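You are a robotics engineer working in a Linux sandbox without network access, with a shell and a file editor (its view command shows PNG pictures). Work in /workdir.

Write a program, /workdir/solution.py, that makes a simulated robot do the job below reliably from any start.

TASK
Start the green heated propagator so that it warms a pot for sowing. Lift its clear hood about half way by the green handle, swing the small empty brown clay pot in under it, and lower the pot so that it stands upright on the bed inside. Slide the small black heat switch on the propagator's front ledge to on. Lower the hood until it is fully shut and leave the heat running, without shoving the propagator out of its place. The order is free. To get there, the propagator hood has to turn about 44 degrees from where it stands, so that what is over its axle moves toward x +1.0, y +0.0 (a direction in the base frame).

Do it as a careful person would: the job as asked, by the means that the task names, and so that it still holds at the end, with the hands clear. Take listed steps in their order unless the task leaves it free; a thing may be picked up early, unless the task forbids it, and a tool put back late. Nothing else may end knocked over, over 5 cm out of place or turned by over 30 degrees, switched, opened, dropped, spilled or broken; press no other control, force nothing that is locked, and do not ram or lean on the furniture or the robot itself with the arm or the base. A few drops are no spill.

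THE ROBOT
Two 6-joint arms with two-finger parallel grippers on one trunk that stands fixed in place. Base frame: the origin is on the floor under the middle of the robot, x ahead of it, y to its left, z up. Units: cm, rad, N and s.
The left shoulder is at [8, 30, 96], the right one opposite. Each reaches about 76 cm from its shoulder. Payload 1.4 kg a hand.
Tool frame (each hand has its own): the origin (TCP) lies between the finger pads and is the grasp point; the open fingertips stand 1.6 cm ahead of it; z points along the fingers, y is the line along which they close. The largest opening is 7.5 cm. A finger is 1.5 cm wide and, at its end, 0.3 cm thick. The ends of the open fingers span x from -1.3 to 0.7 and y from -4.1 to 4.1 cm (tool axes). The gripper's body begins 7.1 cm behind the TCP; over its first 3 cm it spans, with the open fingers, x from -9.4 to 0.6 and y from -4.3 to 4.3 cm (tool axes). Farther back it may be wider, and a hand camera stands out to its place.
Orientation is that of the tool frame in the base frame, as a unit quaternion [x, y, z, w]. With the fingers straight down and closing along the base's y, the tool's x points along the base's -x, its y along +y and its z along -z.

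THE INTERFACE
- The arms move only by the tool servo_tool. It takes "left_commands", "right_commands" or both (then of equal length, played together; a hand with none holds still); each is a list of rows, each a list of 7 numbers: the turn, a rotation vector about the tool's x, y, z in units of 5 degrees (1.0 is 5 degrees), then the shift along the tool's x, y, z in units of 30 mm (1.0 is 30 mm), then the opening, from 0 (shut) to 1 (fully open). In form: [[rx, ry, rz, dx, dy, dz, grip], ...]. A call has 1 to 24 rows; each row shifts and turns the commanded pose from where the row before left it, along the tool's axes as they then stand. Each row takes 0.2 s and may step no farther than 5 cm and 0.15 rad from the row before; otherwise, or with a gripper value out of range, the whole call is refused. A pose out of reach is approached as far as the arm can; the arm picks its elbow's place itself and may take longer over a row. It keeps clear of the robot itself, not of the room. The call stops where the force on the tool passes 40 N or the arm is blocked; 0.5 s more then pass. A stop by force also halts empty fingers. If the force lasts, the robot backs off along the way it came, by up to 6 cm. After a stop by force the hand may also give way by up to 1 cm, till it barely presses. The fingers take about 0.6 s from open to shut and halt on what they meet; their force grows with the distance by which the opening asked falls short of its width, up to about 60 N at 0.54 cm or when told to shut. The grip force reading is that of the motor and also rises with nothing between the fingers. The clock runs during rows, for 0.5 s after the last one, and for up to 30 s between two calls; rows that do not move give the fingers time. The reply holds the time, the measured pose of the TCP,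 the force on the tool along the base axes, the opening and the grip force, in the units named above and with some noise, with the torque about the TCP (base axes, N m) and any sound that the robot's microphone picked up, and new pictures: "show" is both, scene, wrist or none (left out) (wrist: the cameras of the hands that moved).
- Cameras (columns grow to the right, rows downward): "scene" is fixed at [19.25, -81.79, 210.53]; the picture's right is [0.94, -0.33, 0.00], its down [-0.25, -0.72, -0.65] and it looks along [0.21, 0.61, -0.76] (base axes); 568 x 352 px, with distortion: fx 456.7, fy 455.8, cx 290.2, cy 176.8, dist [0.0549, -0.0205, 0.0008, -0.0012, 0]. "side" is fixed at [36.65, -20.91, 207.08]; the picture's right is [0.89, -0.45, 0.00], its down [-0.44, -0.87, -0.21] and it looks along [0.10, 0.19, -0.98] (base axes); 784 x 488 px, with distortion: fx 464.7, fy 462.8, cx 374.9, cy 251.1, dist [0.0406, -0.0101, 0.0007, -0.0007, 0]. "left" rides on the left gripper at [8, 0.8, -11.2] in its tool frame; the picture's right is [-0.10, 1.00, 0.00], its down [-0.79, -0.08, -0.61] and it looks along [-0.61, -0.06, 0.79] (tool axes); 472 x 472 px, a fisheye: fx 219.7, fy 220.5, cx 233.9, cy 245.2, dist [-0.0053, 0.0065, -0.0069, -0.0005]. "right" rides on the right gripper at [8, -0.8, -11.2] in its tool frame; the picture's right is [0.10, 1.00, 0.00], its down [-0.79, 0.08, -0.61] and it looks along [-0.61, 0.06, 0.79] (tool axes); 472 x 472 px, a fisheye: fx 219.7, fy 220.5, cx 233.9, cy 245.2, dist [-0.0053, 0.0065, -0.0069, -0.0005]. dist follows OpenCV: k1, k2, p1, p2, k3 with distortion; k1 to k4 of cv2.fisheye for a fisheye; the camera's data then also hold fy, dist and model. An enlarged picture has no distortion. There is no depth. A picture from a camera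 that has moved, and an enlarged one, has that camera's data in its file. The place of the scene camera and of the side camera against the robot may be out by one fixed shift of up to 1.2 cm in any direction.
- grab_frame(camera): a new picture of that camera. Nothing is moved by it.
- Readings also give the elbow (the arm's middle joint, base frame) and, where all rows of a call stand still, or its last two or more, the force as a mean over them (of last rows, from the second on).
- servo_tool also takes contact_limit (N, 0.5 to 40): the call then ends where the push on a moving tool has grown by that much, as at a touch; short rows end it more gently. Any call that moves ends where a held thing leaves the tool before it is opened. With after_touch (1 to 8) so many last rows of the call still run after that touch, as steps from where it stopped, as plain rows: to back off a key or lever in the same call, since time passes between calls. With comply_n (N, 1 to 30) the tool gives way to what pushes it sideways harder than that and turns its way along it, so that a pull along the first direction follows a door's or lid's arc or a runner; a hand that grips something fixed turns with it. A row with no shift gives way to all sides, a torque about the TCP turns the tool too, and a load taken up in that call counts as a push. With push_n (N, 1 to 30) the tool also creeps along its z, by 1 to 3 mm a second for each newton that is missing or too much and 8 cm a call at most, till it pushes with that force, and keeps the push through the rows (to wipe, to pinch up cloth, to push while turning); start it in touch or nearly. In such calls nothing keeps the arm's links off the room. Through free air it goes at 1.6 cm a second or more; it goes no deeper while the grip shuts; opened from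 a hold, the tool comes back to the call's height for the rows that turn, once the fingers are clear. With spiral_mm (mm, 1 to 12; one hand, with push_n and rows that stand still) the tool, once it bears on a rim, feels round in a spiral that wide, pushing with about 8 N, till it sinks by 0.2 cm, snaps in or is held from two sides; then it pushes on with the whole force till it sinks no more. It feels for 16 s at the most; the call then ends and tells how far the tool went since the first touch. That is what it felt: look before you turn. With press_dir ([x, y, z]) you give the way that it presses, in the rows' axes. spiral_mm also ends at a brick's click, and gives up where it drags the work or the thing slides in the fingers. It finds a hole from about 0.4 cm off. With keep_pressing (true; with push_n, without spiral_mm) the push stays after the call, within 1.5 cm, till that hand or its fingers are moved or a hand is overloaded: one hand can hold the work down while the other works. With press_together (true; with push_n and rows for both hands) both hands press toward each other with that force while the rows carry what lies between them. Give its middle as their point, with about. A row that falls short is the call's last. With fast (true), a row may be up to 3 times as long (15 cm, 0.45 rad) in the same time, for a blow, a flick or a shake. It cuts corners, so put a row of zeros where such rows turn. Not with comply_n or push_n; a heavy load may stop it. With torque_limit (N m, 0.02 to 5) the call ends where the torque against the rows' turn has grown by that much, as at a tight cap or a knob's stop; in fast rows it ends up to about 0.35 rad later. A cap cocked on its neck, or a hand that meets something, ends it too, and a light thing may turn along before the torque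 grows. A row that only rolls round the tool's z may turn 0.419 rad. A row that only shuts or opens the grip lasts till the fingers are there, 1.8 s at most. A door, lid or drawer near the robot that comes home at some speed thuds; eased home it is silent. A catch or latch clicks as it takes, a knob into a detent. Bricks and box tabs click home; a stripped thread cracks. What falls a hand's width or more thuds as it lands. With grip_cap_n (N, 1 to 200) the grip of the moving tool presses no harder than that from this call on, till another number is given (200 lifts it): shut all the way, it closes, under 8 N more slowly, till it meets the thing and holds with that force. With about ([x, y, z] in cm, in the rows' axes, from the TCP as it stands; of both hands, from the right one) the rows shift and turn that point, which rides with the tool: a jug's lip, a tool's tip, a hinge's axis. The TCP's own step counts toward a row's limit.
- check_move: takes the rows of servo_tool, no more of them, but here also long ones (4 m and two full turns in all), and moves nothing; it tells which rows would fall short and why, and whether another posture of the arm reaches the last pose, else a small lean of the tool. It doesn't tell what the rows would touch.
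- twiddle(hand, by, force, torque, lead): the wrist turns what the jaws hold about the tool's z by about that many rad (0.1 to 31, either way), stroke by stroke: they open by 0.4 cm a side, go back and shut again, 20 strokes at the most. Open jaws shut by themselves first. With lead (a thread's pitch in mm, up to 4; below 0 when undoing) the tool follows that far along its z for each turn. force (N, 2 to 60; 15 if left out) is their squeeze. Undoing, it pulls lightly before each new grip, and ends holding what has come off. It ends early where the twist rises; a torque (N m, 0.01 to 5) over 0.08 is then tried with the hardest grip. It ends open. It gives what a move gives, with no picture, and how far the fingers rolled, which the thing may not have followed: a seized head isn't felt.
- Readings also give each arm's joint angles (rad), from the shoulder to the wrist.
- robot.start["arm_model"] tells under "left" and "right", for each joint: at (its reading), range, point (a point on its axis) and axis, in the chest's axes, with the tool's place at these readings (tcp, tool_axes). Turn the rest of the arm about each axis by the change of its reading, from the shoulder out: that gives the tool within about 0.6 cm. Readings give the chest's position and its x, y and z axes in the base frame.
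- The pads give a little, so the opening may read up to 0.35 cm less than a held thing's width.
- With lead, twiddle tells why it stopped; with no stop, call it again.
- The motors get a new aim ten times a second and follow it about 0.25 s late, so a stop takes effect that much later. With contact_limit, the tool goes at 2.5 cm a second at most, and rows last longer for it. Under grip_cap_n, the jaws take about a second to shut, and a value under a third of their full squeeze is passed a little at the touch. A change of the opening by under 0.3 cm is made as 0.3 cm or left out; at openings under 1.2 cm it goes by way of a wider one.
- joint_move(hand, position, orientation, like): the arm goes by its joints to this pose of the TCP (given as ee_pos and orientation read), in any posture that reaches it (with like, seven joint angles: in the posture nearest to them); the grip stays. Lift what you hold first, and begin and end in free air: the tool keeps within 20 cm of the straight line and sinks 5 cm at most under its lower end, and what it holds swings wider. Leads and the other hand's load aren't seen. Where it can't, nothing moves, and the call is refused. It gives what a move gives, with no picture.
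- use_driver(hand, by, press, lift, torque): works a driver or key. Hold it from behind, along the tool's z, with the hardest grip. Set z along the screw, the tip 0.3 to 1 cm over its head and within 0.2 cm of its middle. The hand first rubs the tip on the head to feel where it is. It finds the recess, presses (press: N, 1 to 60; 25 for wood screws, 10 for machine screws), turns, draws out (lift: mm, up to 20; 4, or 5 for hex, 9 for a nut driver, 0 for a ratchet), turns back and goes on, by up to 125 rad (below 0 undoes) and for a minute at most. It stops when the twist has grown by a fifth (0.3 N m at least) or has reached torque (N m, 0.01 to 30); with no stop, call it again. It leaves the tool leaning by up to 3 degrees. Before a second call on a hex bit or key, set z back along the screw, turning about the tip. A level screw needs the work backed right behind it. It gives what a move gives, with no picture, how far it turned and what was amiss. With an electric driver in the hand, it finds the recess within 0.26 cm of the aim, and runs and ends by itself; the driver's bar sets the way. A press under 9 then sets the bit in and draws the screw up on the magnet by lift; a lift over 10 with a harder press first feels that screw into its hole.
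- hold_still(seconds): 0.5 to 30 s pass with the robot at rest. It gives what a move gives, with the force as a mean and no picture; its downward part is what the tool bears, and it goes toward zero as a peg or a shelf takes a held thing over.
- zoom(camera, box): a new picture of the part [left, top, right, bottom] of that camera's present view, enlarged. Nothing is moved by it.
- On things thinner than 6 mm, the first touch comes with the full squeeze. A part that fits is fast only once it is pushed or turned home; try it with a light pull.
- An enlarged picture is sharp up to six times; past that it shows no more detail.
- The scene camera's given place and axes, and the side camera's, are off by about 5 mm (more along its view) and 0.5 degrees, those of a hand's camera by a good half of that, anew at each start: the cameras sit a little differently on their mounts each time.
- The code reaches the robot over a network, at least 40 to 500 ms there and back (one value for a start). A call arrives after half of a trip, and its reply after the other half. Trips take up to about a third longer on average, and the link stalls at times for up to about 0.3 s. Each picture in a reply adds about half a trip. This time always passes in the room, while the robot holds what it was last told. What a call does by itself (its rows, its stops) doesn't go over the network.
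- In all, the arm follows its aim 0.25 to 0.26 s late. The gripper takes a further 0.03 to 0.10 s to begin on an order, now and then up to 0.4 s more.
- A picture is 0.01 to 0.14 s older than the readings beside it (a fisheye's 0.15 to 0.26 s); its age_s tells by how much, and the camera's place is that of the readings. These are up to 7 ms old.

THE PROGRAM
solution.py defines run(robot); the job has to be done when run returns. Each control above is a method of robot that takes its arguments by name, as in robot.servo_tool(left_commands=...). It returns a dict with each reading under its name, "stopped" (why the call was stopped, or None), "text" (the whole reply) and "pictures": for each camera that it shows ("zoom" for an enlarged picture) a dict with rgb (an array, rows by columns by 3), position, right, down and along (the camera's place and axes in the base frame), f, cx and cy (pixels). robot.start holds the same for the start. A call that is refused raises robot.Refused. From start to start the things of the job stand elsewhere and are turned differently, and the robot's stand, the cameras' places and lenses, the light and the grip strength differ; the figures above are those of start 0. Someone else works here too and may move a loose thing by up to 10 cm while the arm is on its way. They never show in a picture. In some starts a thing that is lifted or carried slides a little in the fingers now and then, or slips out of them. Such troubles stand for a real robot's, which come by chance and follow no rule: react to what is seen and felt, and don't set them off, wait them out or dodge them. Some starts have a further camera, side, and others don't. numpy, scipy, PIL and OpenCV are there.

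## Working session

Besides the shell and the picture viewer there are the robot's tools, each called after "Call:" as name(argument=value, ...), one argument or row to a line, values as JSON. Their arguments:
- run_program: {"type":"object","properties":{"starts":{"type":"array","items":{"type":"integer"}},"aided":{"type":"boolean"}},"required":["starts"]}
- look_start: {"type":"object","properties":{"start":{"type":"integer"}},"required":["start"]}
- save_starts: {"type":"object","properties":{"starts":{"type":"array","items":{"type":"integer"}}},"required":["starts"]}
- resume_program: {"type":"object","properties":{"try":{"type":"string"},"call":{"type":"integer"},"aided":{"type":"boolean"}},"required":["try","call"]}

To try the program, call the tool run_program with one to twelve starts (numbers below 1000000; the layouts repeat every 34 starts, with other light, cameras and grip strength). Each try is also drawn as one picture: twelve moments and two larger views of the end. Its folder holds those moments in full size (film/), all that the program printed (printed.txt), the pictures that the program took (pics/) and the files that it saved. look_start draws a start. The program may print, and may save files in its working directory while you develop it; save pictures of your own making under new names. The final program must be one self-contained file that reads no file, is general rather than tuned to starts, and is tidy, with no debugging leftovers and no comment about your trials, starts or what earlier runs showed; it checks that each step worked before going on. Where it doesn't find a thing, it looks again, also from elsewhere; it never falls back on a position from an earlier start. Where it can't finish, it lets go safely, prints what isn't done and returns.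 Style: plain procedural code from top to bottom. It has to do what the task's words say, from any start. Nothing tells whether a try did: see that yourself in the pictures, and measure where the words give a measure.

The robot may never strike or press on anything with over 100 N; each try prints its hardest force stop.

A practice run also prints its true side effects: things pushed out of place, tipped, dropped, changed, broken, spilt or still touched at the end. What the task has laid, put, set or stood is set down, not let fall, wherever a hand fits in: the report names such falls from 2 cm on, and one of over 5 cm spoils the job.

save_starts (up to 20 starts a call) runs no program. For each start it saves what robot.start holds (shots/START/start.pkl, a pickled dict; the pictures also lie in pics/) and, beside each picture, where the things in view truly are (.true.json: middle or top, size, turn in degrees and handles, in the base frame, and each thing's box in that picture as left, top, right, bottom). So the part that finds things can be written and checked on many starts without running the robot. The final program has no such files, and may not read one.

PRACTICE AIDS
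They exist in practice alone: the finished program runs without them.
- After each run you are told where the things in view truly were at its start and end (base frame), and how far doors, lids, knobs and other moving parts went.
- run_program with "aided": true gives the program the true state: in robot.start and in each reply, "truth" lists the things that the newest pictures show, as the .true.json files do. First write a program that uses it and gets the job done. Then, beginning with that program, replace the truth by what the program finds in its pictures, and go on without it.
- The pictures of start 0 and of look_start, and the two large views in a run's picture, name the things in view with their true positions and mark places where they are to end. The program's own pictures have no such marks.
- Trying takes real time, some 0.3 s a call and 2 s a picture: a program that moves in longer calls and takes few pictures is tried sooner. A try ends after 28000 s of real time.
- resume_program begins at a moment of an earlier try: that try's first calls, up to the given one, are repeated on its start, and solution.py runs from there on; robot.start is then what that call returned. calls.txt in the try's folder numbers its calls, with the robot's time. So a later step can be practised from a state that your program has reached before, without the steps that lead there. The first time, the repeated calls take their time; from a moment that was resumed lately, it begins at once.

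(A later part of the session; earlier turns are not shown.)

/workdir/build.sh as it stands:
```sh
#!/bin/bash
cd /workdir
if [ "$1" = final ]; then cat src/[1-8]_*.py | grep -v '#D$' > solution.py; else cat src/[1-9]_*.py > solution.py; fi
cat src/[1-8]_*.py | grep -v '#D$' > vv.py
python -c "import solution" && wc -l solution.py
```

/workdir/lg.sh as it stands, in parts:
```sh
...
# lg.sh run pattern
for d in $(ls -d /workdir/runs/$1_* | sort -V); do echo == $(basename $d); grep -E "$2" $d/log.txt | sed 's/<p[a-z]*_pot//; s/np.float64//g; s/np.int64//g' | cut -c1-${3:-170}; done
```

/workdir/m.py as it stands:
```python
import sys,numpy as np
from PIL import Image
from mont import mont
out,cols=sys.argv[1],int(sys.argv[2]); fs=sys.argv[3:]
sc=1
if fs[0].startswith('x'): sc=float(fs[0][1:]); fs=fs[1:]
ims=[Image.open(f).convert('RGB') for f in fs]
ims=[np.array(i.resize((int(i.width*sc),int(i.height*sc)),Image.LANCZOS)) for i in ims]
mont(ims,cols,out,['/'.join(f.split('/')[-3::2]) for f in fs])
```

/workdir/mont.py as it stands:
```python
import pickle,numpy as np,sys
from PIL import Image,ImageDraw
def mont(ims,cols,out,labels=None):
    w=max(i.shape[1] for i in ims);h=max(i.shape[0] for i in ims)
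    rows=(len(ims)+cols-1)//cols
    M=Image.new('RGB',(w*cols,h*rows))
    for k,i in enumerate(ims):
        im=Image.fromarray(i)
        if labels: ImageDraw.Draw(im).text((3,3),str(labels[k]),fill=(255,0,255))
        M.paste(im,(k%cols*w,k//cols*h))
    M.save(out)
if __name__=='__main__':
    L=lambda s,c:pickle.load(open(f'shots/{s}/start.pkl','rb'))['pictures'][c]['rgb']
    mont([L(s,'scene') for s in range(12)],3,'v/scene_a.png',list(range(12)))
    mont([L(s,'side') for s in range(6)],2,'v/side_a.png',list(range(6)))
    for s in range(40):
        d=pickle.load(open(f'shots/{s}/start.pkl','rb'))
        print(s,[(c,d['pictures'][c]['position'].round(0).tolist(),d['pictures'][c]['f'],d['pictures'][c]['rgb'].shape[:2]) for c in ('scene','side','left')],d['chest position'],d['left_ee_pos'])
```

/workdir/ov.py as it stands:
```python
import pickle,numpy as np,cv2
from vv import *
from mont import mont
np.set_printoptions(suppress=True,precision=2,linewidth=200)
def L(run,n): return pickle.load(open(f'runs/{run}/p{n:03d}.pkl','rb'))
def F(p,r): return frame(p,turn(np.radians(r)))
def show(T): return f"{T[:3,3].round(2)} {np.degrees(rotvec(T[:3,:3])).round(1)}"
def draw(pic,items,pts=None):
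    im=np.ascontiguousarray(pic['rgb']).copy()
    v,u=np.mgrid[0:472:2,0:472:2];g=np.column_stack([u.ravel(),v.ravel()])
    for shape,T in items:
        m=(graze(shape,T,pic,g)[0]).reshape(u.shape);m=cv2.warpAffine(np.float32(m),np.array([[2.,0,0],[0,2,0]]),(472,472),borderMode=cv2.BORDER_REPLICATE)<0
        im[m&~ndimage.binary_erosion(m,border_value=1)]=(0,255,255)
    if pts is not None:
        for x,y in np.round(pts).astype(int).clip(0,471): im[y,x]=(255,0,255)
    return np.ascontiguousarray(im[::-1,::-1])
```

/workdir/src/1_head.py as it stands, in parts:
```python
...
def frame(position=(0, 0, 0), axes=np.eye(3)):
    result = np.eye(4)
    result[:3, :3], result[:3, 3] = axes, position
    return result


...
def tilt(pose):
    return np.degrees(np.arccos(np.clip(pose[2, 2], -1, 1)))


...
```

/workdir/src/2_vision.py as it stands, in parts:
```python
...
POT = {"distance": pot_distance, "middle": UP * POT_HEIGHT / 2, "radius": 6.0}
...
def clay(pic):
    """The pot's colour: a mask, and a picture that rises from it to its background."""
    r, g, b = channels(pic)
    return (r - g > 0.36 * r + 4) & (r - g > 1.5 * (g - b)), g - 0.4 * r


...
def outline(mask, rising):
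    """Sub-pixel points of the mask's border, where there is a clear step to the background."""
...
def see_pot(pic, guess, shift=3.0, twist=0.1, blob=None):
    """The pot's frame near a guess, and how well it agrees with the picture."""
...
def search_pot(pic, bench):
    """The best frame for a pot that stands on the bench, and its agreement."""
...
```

```bash
cd /workdir && grep -E 'take_handle|lower_hood|lift_hood' -A1 runs/010_start0/log.txt | grep -v -E '^--|pic ' | cut -c1-330; echo; grep -E 'out of reach' runs/010_start*/log.txt | sed 's/.*#/#/; s/ at .*\[.\(right\|left\)/ /' | cut -c1-250; for s in 15 28; do echo == $s; sed -n '/tool in grasp/,/RETRY/p' runs/010_start$s/log.txt | sed '/RETRY/q' | grep -v -E 'pic |mount|check' | sed 's/<p[a-z]*_pot//; s/hood 4[0-9.]* sw 1.4//' | cut -c1-170; done; tail -8 runs/010_start28/log.txt
```

```text
#28 t=42 l travel<take_handle at [ 44.87  22.9  101.79] lag [ 0.09 -0.11  0.31] trim [0. 0. 0.] F=[ 0 -2  3] w=4.0 gf=0.2   
   sight prop [57.37 23.34 87.43] [-1.3 -9.8  0.9] 0.51
#30 t=44 l take_handle at [ 46.61  23.3  100.77] lag [-1.48 -0.2   0.73] trim [0. 0. 0.] F=[-2  1  2] w=4.0 gf=0.0  ['left hand out of reach, approached as far as the arm can: row 2 (row 2: joint 4 at its end (1 is at the shoulder); short by 1.5 cm and 0.07 rad)'] 
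   sight prop [56.24 23.17 87.77] [-1.1 -2.1  0.7] 0.8
#32 t=47 l settle<take_handle at [ 52.67  23.41 101.8 ] lag [-0.06  0.02  0.15] trim [0. 0. 0.] F=[ 0  0 -1] w=4.0 gf=0.1   
#33 t=50 l set_opening<grip_handle<take_handle at [ 52.75  23.38 101.95] lag [ 0.02 -0.01  0.3 ] trim [0. 0. 0.] F=[-2  0  0] w=0.88 gf=25.9   
      TRUE hood 0.0 sw 1.4 prop [69.0, 23.0, 90.7] 0.0 pot [57.4, -34.0, 90.5] tilt 0
#34 t=52 l set_opening<swing_hood<lift_hood at [ 52.75  23.38 101.7 ] lag [ 0.02 -0.01  0.05] trim [0. 0. 0.] F=[-2  0 -2] w=1.4 gf=0.6   
      TRUE hood -0.0 sw 1.4 prop [69.0, 23.0, 90.7] 0.0 pot [57.4, -34.0, 90.5] tilt 0
#35 t=57 l swing_hood<lift_hood at [ 68.84  23.84 125.11] lag [ 0.08 -0.2  -0.59] trim [0. 0. 0.] F=[-8  1 -4] w=1.4 gf=0.2   
      TRUE hood 46.2 sw 1.4 prop [69.0, 23.0, 90.7] 0.0 pot [57.4, -34.0, 90.5] tilt 0
#37 t=60 l set_opening<grip_handle<lift_hood at [ 68.92  23.82 124.77] lag [ 0.16 -0.22 -0.93] trim [0. 0. 0.] F=[-6  1 -1] w=0.68 gf=53.0   
      TRUE hood 46.3 sw 1.4 prop [69.0, 23.0, 90.7] 0.0 pot [57.4, -34.0, 90.5] tilt 0
#82 t=125 l set_opening<swing_hood<lower_hood at [ 68.88  23.85 125.17] lag [ 0.12 -0.19 -0.53] trim [0. 0. 0.] F=[-5  0 -2] w=1.4 gf=0.2   
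#83 t=130 l swing_hood<lower_hood at [ 52.64  23.82 113.04] lag [-0.53  0.38  9.04] trim [0. 0. 0.] F=[5 3 7] w=1.36 gf=0.1   
      TRUE hood 19.5 sw 1.4 prop [64.0, 22.7, 90.7] -1.0 pot [58.7, 8.9, 93.3] tilt 0
#84 t=132 l set_opening<swing_hood<lower_hood at [ 52.64  23.82 113.04] lag [-0.53  0.38  9.04] trim [0. 0. 0.] F=[4 2 6] w=1.36 gf=0.0   
#85 t=138 l swing_hood<lower_hood at [ 52.72  23.83 113.11] lag [ 0.21  0.48 13.23] trim [0. 0. 0.] F=[6 0 5] w=1.36 gf=0.0   
      TRUE hood 19.7 sw 1.4 prop [64.0, 22.7, 90.7] -1.0 pot [58.7, 8.9, 93.3] tilt 0
#86 t=142 l swing_hood<lower_hood at [ 51.59  23.81 110.95] lag [-0.92  0.46 11.07] trim [0. 0. 0.] F=[-1  2  7] w=1.32 gf=0.2   
      TRUE hood 15.8 sw 1.4 prop [64.0, 22.7, 90.7] -1.0 pot [58.7, 8.9, 93.3] tilt 0
#87 t=143 l set_opening<swing_hood<lower_hood at [ 51.59  23.81 110.94] lag [-0.92  0.46 11.06] trim [0. 0. 0.] F=[-1  2  8] w=1.32 gf=0.0   
#88 t=149 l swing_hood<lower_hood at [ 52.17  23.85 112.13] lag [-0.18  0.55 14.64] trim [0. 0. 0.] F=[2 2 7] w=1.36 gf=0.0   
      TRUE hood 17.9 sw 1.4 prop [64.0, 22.7, 90.7] -1.0 pot [58.7, 8.9, 93.3] tilt 0
#89 t=153 l swing_hood<lower_hood at [ 51.59  23.77 109.95] lag [-0.76  0.47 12.46] trim [0. 0. 0.] F=[-7  3 19] w=1.28 gf=0.2   
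      TRUE hood 15.0 sw 1.4 prop [64.0, 22.7, 90.7] -1.0 pot [58.7, 8.9, 93.3] tilt 0
#90 t=156 l travel<relax<lower_hood at [ 51.3   23.9  111.11] lag [-0.29  0.13  1.16] trim [0. 0. 0.] F=[ 1 -2  2] w=1.38 gf=0.0  ['left hand out of reach, approached as far as the arm can: row 12 (row 12: joint 4 at its end (1 is at the shoulder); short by 0.7 cm and 0.035 rad)'] 
      TRUE hood 15.1 sw 1.4 prop [64.1, 22.7, 90.7] -1.0 pot [58.8, 8.8, 93.3] tilt 0
#91 t=158 l set_opening<lower_hood at [ 51.06  23.96 111.76] lag [-0.24  0.06  0.65] trim [0. 0. 0.] F=[-4  1  6] w=3.44 gf=0.1   
      TRUE hood 14.6 sw 1.4 prop [64.4, 22.7, 90.7] -1.0 pot [59.0, 8.8, 93.3] tilt 0
#92 t=161 l lower_hood at [ 43.48  23.26 111.31] lag [-0.26 -0.01  9.98] trim [0. 0. 0.] F=[9 2 6] w=3.44 gf=0.1   
      TRUE hood 15.2 sw 1.4 prop [56.4, 21.6, 90.7] -4.0 pot [51.0, 7.8, 93.3] tilt 0

#30 t=44 l take_handle  hand out of reach, approached as far as the arm can: row 2 (row 2: joint 4 at its end (1 is at the shoulder); short by 1.5 cm and 0.07 rad)'] 
#71 t=103 r place_pot  hand out of reach, approached as far as the arm can: row 9 (row 9: the arm is stretched; short by 0.6 cm and 0.017 rad)'] 
#72 t=105 r place_pot  hand out of reach, approached as far as the arm can: row 8 (row 8: the arm is stretched; short by 0.4 cm and 0.017 rad)'] 
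#90 t=156 l travel<relax<lower_hood  hand out of reach, approached as far as the arm can: row 12 (row 12: joint 4 at its end (1 is at the shoulder); short by 0.7 cm and 0.035 rad)'] 
#82 t=93 r travel<pot_is_on_bed  hand out of reach, approached as far as the arm can: row 3 (row 3: the arm is stretched; short by 2.0 cm and 0.105 rad)'] 
#81 t=101 r travel<pot_is_on_bed  hand out of reach, approached as far as the arm can: row 7 (row 7: the arm can't take that pose from this posture; short by 2.3 cm and 0.035 rad)"] 
#123 t=145 r travel<pot_is_on_bed  hand out of reach, approached as far as the arm can: row 4 (row 4: the arm is stretched; short by 1.9 cm and 0.087 rad)'] 
== 15
   tool in grasp [-0.1  0.1  0.1] [-0.3 -1.3  0. ] 0.0
#52 t=62 r set_opening at [ 65.36 -36.27  92.99] lag [0.03 0.08 0.86] trim [ 0.   0.  -0.9] F=[1 1 2] w=1.49 gf=0.1   
      TRUE  prop [69.0, 28.0, 90.7] 0.0 pot [65.3, -33.1, 90.5] tilt 0
#53 t=63 r set_opening at [ 65.47 -36.28  93.13] lag [0.14 0.07 1.  ] trim [ 0.   0.  -0.9] F=[ 1 -1  3] w=1.05 gf=57.4   
      TRUE  prop [69.0, 28.0, 90.7] 0.0 pot [65.8, -33.1, 90.7] tilt 3
   choice 0
#55 t=65 r travel<carry at [ 65.42 -35.91  96.7 ] lag [-0.47  0.31 -1.94] trim [0. 0. 0.] F=[-7  2 -5] w=1.03 gf=57.3   
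      TRUE  prop [69.0, 28.0, 90.7] 0.0 pot [65.2, -32.5, 94.1] tilt 1
   sight pot [ 65.26 -32.7   91.09] [ 0.5 -1.1  3.4] 0.96
   tool in pot [ 0.46 -3.13  5.64] [ 6.2 36.8  2.1] 1.03
   choice 3
#58 t=70 r travel<carry at [67.2  -5.56 97.8 ] lag [-0.45 -0.37 -0.82] trim [0. 0. 0.] F=[-7 -2 -3] w=0.59 gf=57.6   
      TRUE  prop [69.0, 28.0, 90.7] 0.0 pot [67.0, -2.1, 95.2] tilt 22
   sight pot [66.21 -2.15 92.62] [ 3.  -5.1 33.7] 0.62
   tool in pot [ 0.02 -3.31  5.34] [ 4.4 40.5  1.6] 0.59
   choice 12
#61 t=71 r travel<carry at [ 66.49  -6.04 103.67] lag [-0.09 -0.16 -1.98] trim [0. 0. 0.] F=[-2  0 -2] w=0.59 gf=57.6   
      TRUE  prop [69.0, 28.0, 90.7] 0.0 pot [66.4, -2.5, 101.0] tilt 26
   sight pot [66.12 -2.53 98.65] [  1.9 -11.1  36.6] 0.47
#63 t=73 r lower_until_it_stands at [ 66.44  -6.05 102.21] lag [-0.14 -0.17 -2.54] trim [0. 0. 0.] F=[14  5  4] w=0.59 gf=57.1   
      TRUE  prop [69.0, 28.0, 90.7] 0.0 pot [66.3, -2.5, 99.4] tilt 25
#64 t=74 r lower_until_it_stands at [ 66.25  -6.15 101.47] lag [-0.33 -0.27 -2.38] trim [0. 0. 0.] F=[ 2  0 -1] w=0.59 gf=57.1   
      TRUE  prop [69.0, 28.0, 90.7] 0.0 pot [66.1, -2.6, 98.8] tilt 25
#65 t=76 r lower_until_it_stands at [ 66.28  -6.15 100.62] lag [-0.3  -0.27 -2.33] trim [0. 0. 0.] F=[8 3 0] w=0.59 gf=57.4   
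      TRUE  prop [69.0, 28.0, 90.7] 0.0 pot [66.1, -2.6, 97.9] tilt 25
#66 t=77 r lower_until_it_stands at [66.29 -6.13 99.74] lag [-0.29 -0.25 -2.31] trim [0. 0. 0.] F=[8 2 0] w=0.59 gf=57.4   
      TRUE  prop [69.0, 28.0, 90.7] 0.0 pot [66.1, -2.6, 97.0] tilt 25
#67 t=79 r lower_until_it_stands at [66.29 -6.11 98.84] lag [-0.29 -0.23 -2.31] trim [0. 0. 0.] F=[ 9  3 -1] w=0.59 gf=56.8   
      TRUE  prop [69.0, 28.0, 90.7] 0.0 pot [66.1, -2.6, 96.1] tilt 25
#68 t=80 r lower_until_it_stands at [66.23 -6.07 98.1 ] lag [-0.35 -0.19 -2.15] trim [0. 0. 0.] F=[7 3 1] w=0.59 gf=57.2   
      TRUE  prop [69.0, 28.0, 90.7] 0.0 pot [66.1, -2.6, 95.4] tilt 25
#69 t=81 r lower_until_it_stands at [66.18 -6.14 96.99] lag [-0.4  -0.26 -2.36] trim [0. 0. 0.] F=[ 6  2 -1] w=0.59 gf=57.9   
      TRUE  prop [69.0, 28.0, 90.7] 0.0 pot [66.0, -2.6, 94.2] tilt 25
#70 t=83 r lower_until_it_stands at [66.17 -6.15 96.14] lag [-0.41 -0.27 -2.31] trim [0. 0. 0.] F=[8 4 0] w=0.59 gf=56.9   
      TRUE  prop [69.0, 28.0, 90.7] 0.0 pot [66.0, -2.6, 93.4] tilt 25
#71 t=84 r lower_until_it_stands at [66.17 -6.15 95.5 ] lag [-0.41 -0.27 -2.05] trim [0. 0. 0.] F=[8 3 0] w=0.59 gf=57.0   
      TRUE  prop [69.0, 28.0, 90.7] 0.0 pot [66.0, -2.6, 92.8] tilt 25
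#72 t=86 r lower_until_it_stands at [66.13 -6.16 94.81] lag [-0.45 -0.28 -1.84] trim [0. 0. 0.] F=[ 6  2 -1] w=0.57 gf=56.9   
      TRUE  prop [69.0, 28.0, 90.7] 0.0 pot [66.2, -2.5, 92.1] tilt 29
#73 t=87 r lower_until_it_stands at [66.14 -6.17 94.18] lag [-0.44 -0.29 -1.57] trim [0. 0. 0.] F=[9 1 0] w=0.57 gf=57.0   
      TRUE  prop [69.0, 28.0, 90.7] 0.0 pot [66.2, -2.5, 91.5] tilt 29
#74 t=88 r lower_until_it_stands at [66.46 -6.03 94.1 ] lag [-0.12 -0.15 -0.75] trim [0. 0. 0.] F=[3 2 0] w=0.57 gf=57.3   
      TRUE  prop [69.0, 28.0, 90.7] 0.0 pot [66.6, -2.3, 91.5] tilt 31
#75 t=90 r lower_until_it_stands at [66.61 -5.93 94.05] lag [ 0.03 -0.05  0.1 ] trim [0. 0. 0.] F=[4 1 1] w=0.57 gf=56.9   
      TRUE  prop [69.0, 28.0, 90.7] 0.0 pot [66.8, -2.2, 91.5] tilt 31
#76 t=91 r lower_until_it_stands at [66.85 -5.87 93.98] lag [0.27 0.01 0.93] trim [0. 0. 0.] F=[4 0 3] w=0.57 gf=57.3   
      TRUE  prop [69.0, 28.0, 90.7] 0.0 pot [67.0, -2.1, 91.6] tilt 33
#77 t=92 r travel<relax<let_go_of_pot at [66.88 -5.94 93.98] lag [ 0.03 -0.07  0.  ] trim [0. 0. 0.] F=[-7 -2 -2] w=0.57 gf=57.1   
#78 t=94 r set_opening<let_go_of_pot at [66.9  -5.89 94.05] lag [ 0.05 -0.02  0.07] trim [0. 0. 0.] F=[0 0 0] w=1.55 gf=0.1   
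      TRUE  prop [69.0, 28.0, 90.7] 0.0 pot [67.9, -2.0, 91.4] tilt 23
#79 t=96 r set_opening<let_go_of_pot at [66.93 -5.88 94.09] lag [ 0.08 -0.01  0.11] trim [0. 0. 0.] F=[ 0 -1 -1] w=3.15 gf=0.0   
      TRUE  prop [69.0, 28.0, 90.7] 0.0 pot [68.1, -1.8, 91.3] tilt 19
#80 t=99 r let_go_of_pot at [63.55 -7.83 99.89] lag [ 0.54  0.14 -0.5 ] trim [0. 0. 0.] F=[ 8  4 -1] w=3.15 gf=0.1   
      TRUE  prop [69.0, 28.0, 90.7] 0.0 pot [69.5, -1.2, 90.5] tilt 0
#81 t=101 r travel<pot_is_on_bed at [ 54.13   4.58 108.13] lag [ 1.13 -1.82 -0.36] trim [0. 0. 0.] F=[-3 -1  1] w=3.15 gf=0.1  ["right hand out of reach, approached as fa
   sight prop [55.86 28.75 87.99] [1.1 0.6 0.2] 0.81
   placed [  7.  -14.    2.8] [-0. -0. -0.] 0.0
   POT local [  7.  -14.    6.3] true-est [  6.5 -15.2  -2.8] tilt 0.0 0
RETRY
== 28
   tool in grasp [-0.26 -0.06  0.35] [-0.3 -1.7  0.1] 0.0
#51 t=76 r set_opening at [ 68.95 -39.65  93.63] lag [0.09 0.13 0.66] trim [ 0.1 -0.2 -0.8] F=[-2  1  1] w=1.51 gf=0.1   
      TRUE  prop [69.0, 23.1, 90.7] 0.0 pot [69.1, -36.5, 90.5] tilt 0
#52 t=78 r set_opening at [ 68.98 -39.66  93.67] lag [0.12 0.12 0.7 ] trim [ 0.1 -0.2 -0.8] F=[-3  0  2] w=1.07 gf=52.7   
      TRUE  prop [69.0, 23.1, 90.7] 0.0 pot [69.2, -36.6, 90.6] tilt 1
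   choice 0
#54 t=80 r travel<carry at [ 69.41 -39.23  99.52] lag [-0.01  0.37  0.33] trim [0. 0. 0.] F=[0 1 0] w=0.0 gf=40.4 stopped in row 5 (right hand): the held thing left the t
      TRUE  prop [69.0, 23.1, 90.7] 0.0 pot [71.2, -39.3, 90.5] tilt 0
#55 t=82 r travel<relax<let_go_of_pot at [ 69.41 -39.23  99.51] lag [ 0.    0.   -0.01] trim [0. 0. 0.] F=[0 0 0] w=0.0 gf=41.3   
#56 t=84 r set_opening<let_go_of_pot at [ 69.41 -39.24  99.52] lag [ 0.   -0.01  0.  ] trim [0. 0. 0.] F=[2 0 0] w=1.59 gf=0.0   
#57 t=85 r set_opening<let_go_of_pot at [ 69.4  -39.24  99.52] lag [-0.01 -0.01  0.  ] trim [0. 0. 0.] F=[2 0 1] w=3.19 gf=0.1   
#58 t=88 r let_go_of_pot at [ 65.45 -39.16 105.33] lag [ 0.32 -0.06 -0.79] trim [0. 0. 0.] F=[ 4  0 -1] w=3.19 gf=0.0   
RETRY
#59 t=92 r travel<find_pot at [ 36.38 -29.12 110.02] lag [ 0.38 -0.12  0.02] trim [0. 0. 0.] F=[ 3 -2  2] w=7.51 gf=0.1   
   mount [-0.46  0.07  0.36] 0.83
#60 pic right find_pot 
   search pot [ 81.44 -42.08  82.94] [-0.6 -0.  -0.3] 0.65
   mount [-0.46  0.07  0.36] 0.83
#61 pic right sight_propagator 
   sight prop [58.05 22.28 87.5 ] [-1.  -1.5 -1.6] 0.89
   check right hand would fall short: row 1, 2, 3, 4 (row 1: the arm is stretched; short by 6.5 cm and 0.105 rad; no clear posture reaches the last pose from h
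```

```bash
cd /workdir && ls runs/010_start0/film; sed -n '80,94p' runs/010_start0/calls.txt | cut -c1-200; python m.py v/a.png 3 $(ls runs/010_start0/film/* | sed -n '9,11p')
```

```text
00_0s.png
01_12s.png
02_28s.png
03_42s.png
04_52s.png
05_63s.png
06_82s.png
07_94s.png
08_105s.png
09_120s.png
10_149s.png
11_166s.png
80 119.9 s grab_frame
81 123.7 s servo_tool
82 125.4 s servo_tool
83 130.3 s servo_tool
84 132.0 s servo_tool
85 137.7 s servo_tool
86 141.6 s servo_tool
87 143.3 s servo_tool
88 148.9 s servo_tool
89 153.0 s servo_tool
90 156.3 s servo_tool
91 158.2 s servo_tool
92 161.1 s servo_tool
93 165.2 s servo_tool
94 165.5 s grab_frame
```

View /workdir/v/a.png

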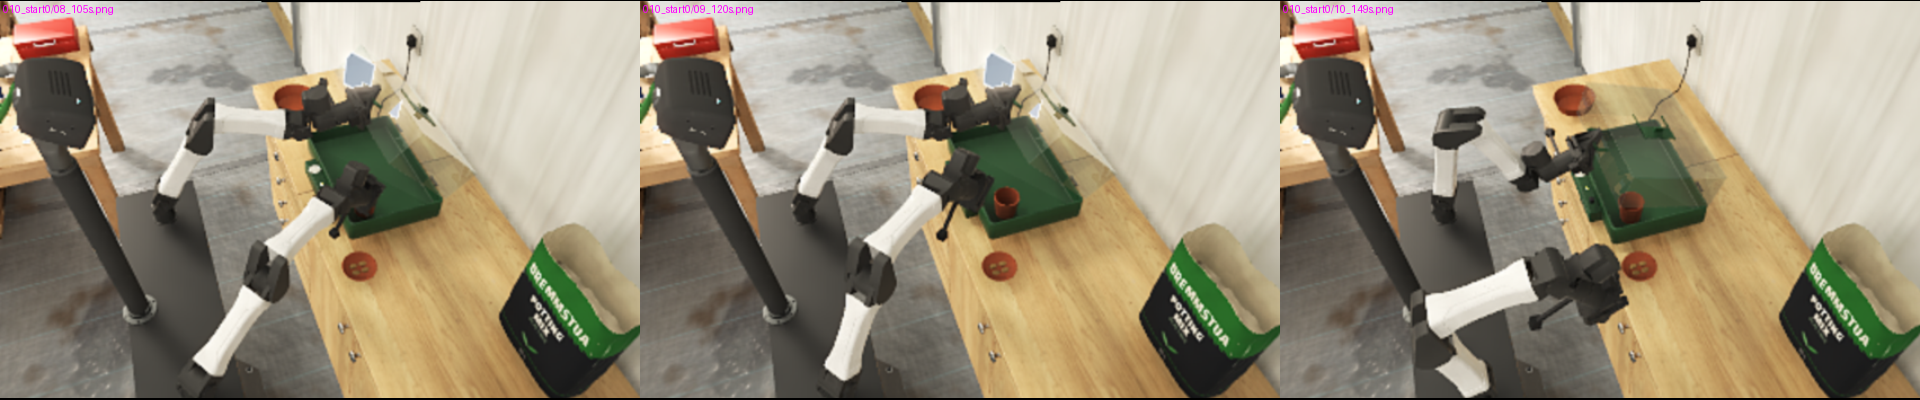

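```bash
cd /workdir && sed -i 's/(r - g > 1.5 \* (g - b)), g - 0.4 \* r/(r - g > 1.5 * (g - b)), 1.4 * g - r/' src/2_vision.py && ./build.sh && cat > t8.py <<'EOF'
from ov import *
ims=[]
for run,n,g in (('010_start15',59,F([66.21,-2.15,92.62],[1,-3,33])),('010_start15',62,F([66.12,-2.53,98.65],[1.9,-11,36])),('010_start15',56,F([65.26,-32.7,91.09],[0,0,0]))):
    d=L(run,n);pic=d['pic']
    for tw in (.1,.4,1.):
        P,s=see_pot(pic,g,3,tw);print(tw,show(P),round(s,2),round(tilt(P)),d['T']['clay pot']['tilt'])
    ims.append(draw(pic,[(POT,P)],outline(*clay(pic))))
pic=L('010_start28',60)['pic'];P,s=search_pot(pic,87);print(show(P),s);ims.append(draw(pic,[(POT,P)],outline(*clay(pic))))
for run,n in (('010_start0',80),('010_start10',83)):
    d=L(run,n);pic=d['pic'];P,s=see_pot(pic,frame(np.array(d['T']['clay pot']['centre'])-[0,0,3.5]));print(show(P),s);ims.append(draw(pic,[(POT,P)],outline(*clay(pic))))
mont(ims,3,'v/a.png',['']*6)
EOF
python t8.py
```

```text
808 solution.py
0.1 [66.17 -2.18 92.71] [ 3.2 -6.7 34.9] 0.69 7 22
0.4 [68.07 -1.24 92.46] [  4.5 -23.5  36. ] 0.92 24 22
1.0 [68.08 -1.23 92.45] [ -3.3 -25.1  72.1] 0.92 24 22
0.1 [65.9  -2.62 98.59] [  2.  -11.4  39.9] 0.52 11 26
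0.4 [66.64 -3.24 98.37] [-10.5  -9.8  26.6] 0.58 14 26
1.0 [66.63 -3.3  98.31] [-13.4  -6.1  46.3] 0.57 14 26
0.1 [ 65.28 -32.69  91.1 ] [ 0.9 -1.4 -3.1] 0.97 2 1
0.4 [ 65.29 -32.68  91.1 ] [ 1.  -1.5 -9.7] 0.97 2 1
1.0 [ 65.29 -32.68  91.1 ] [  1.1  -1.5 -12.9] 0.97 2 1
[65.29 66.64 84.7 ] [0.  0.8 0.1] 0.27906976744186046
[63.78  8.63 89.47] [-1.7 -1.7 -0.1] 0.7375589313776847
[62.86 19.47 91.03] [ 2.1 -2.2 -1. ] 0.7594221787770176
```

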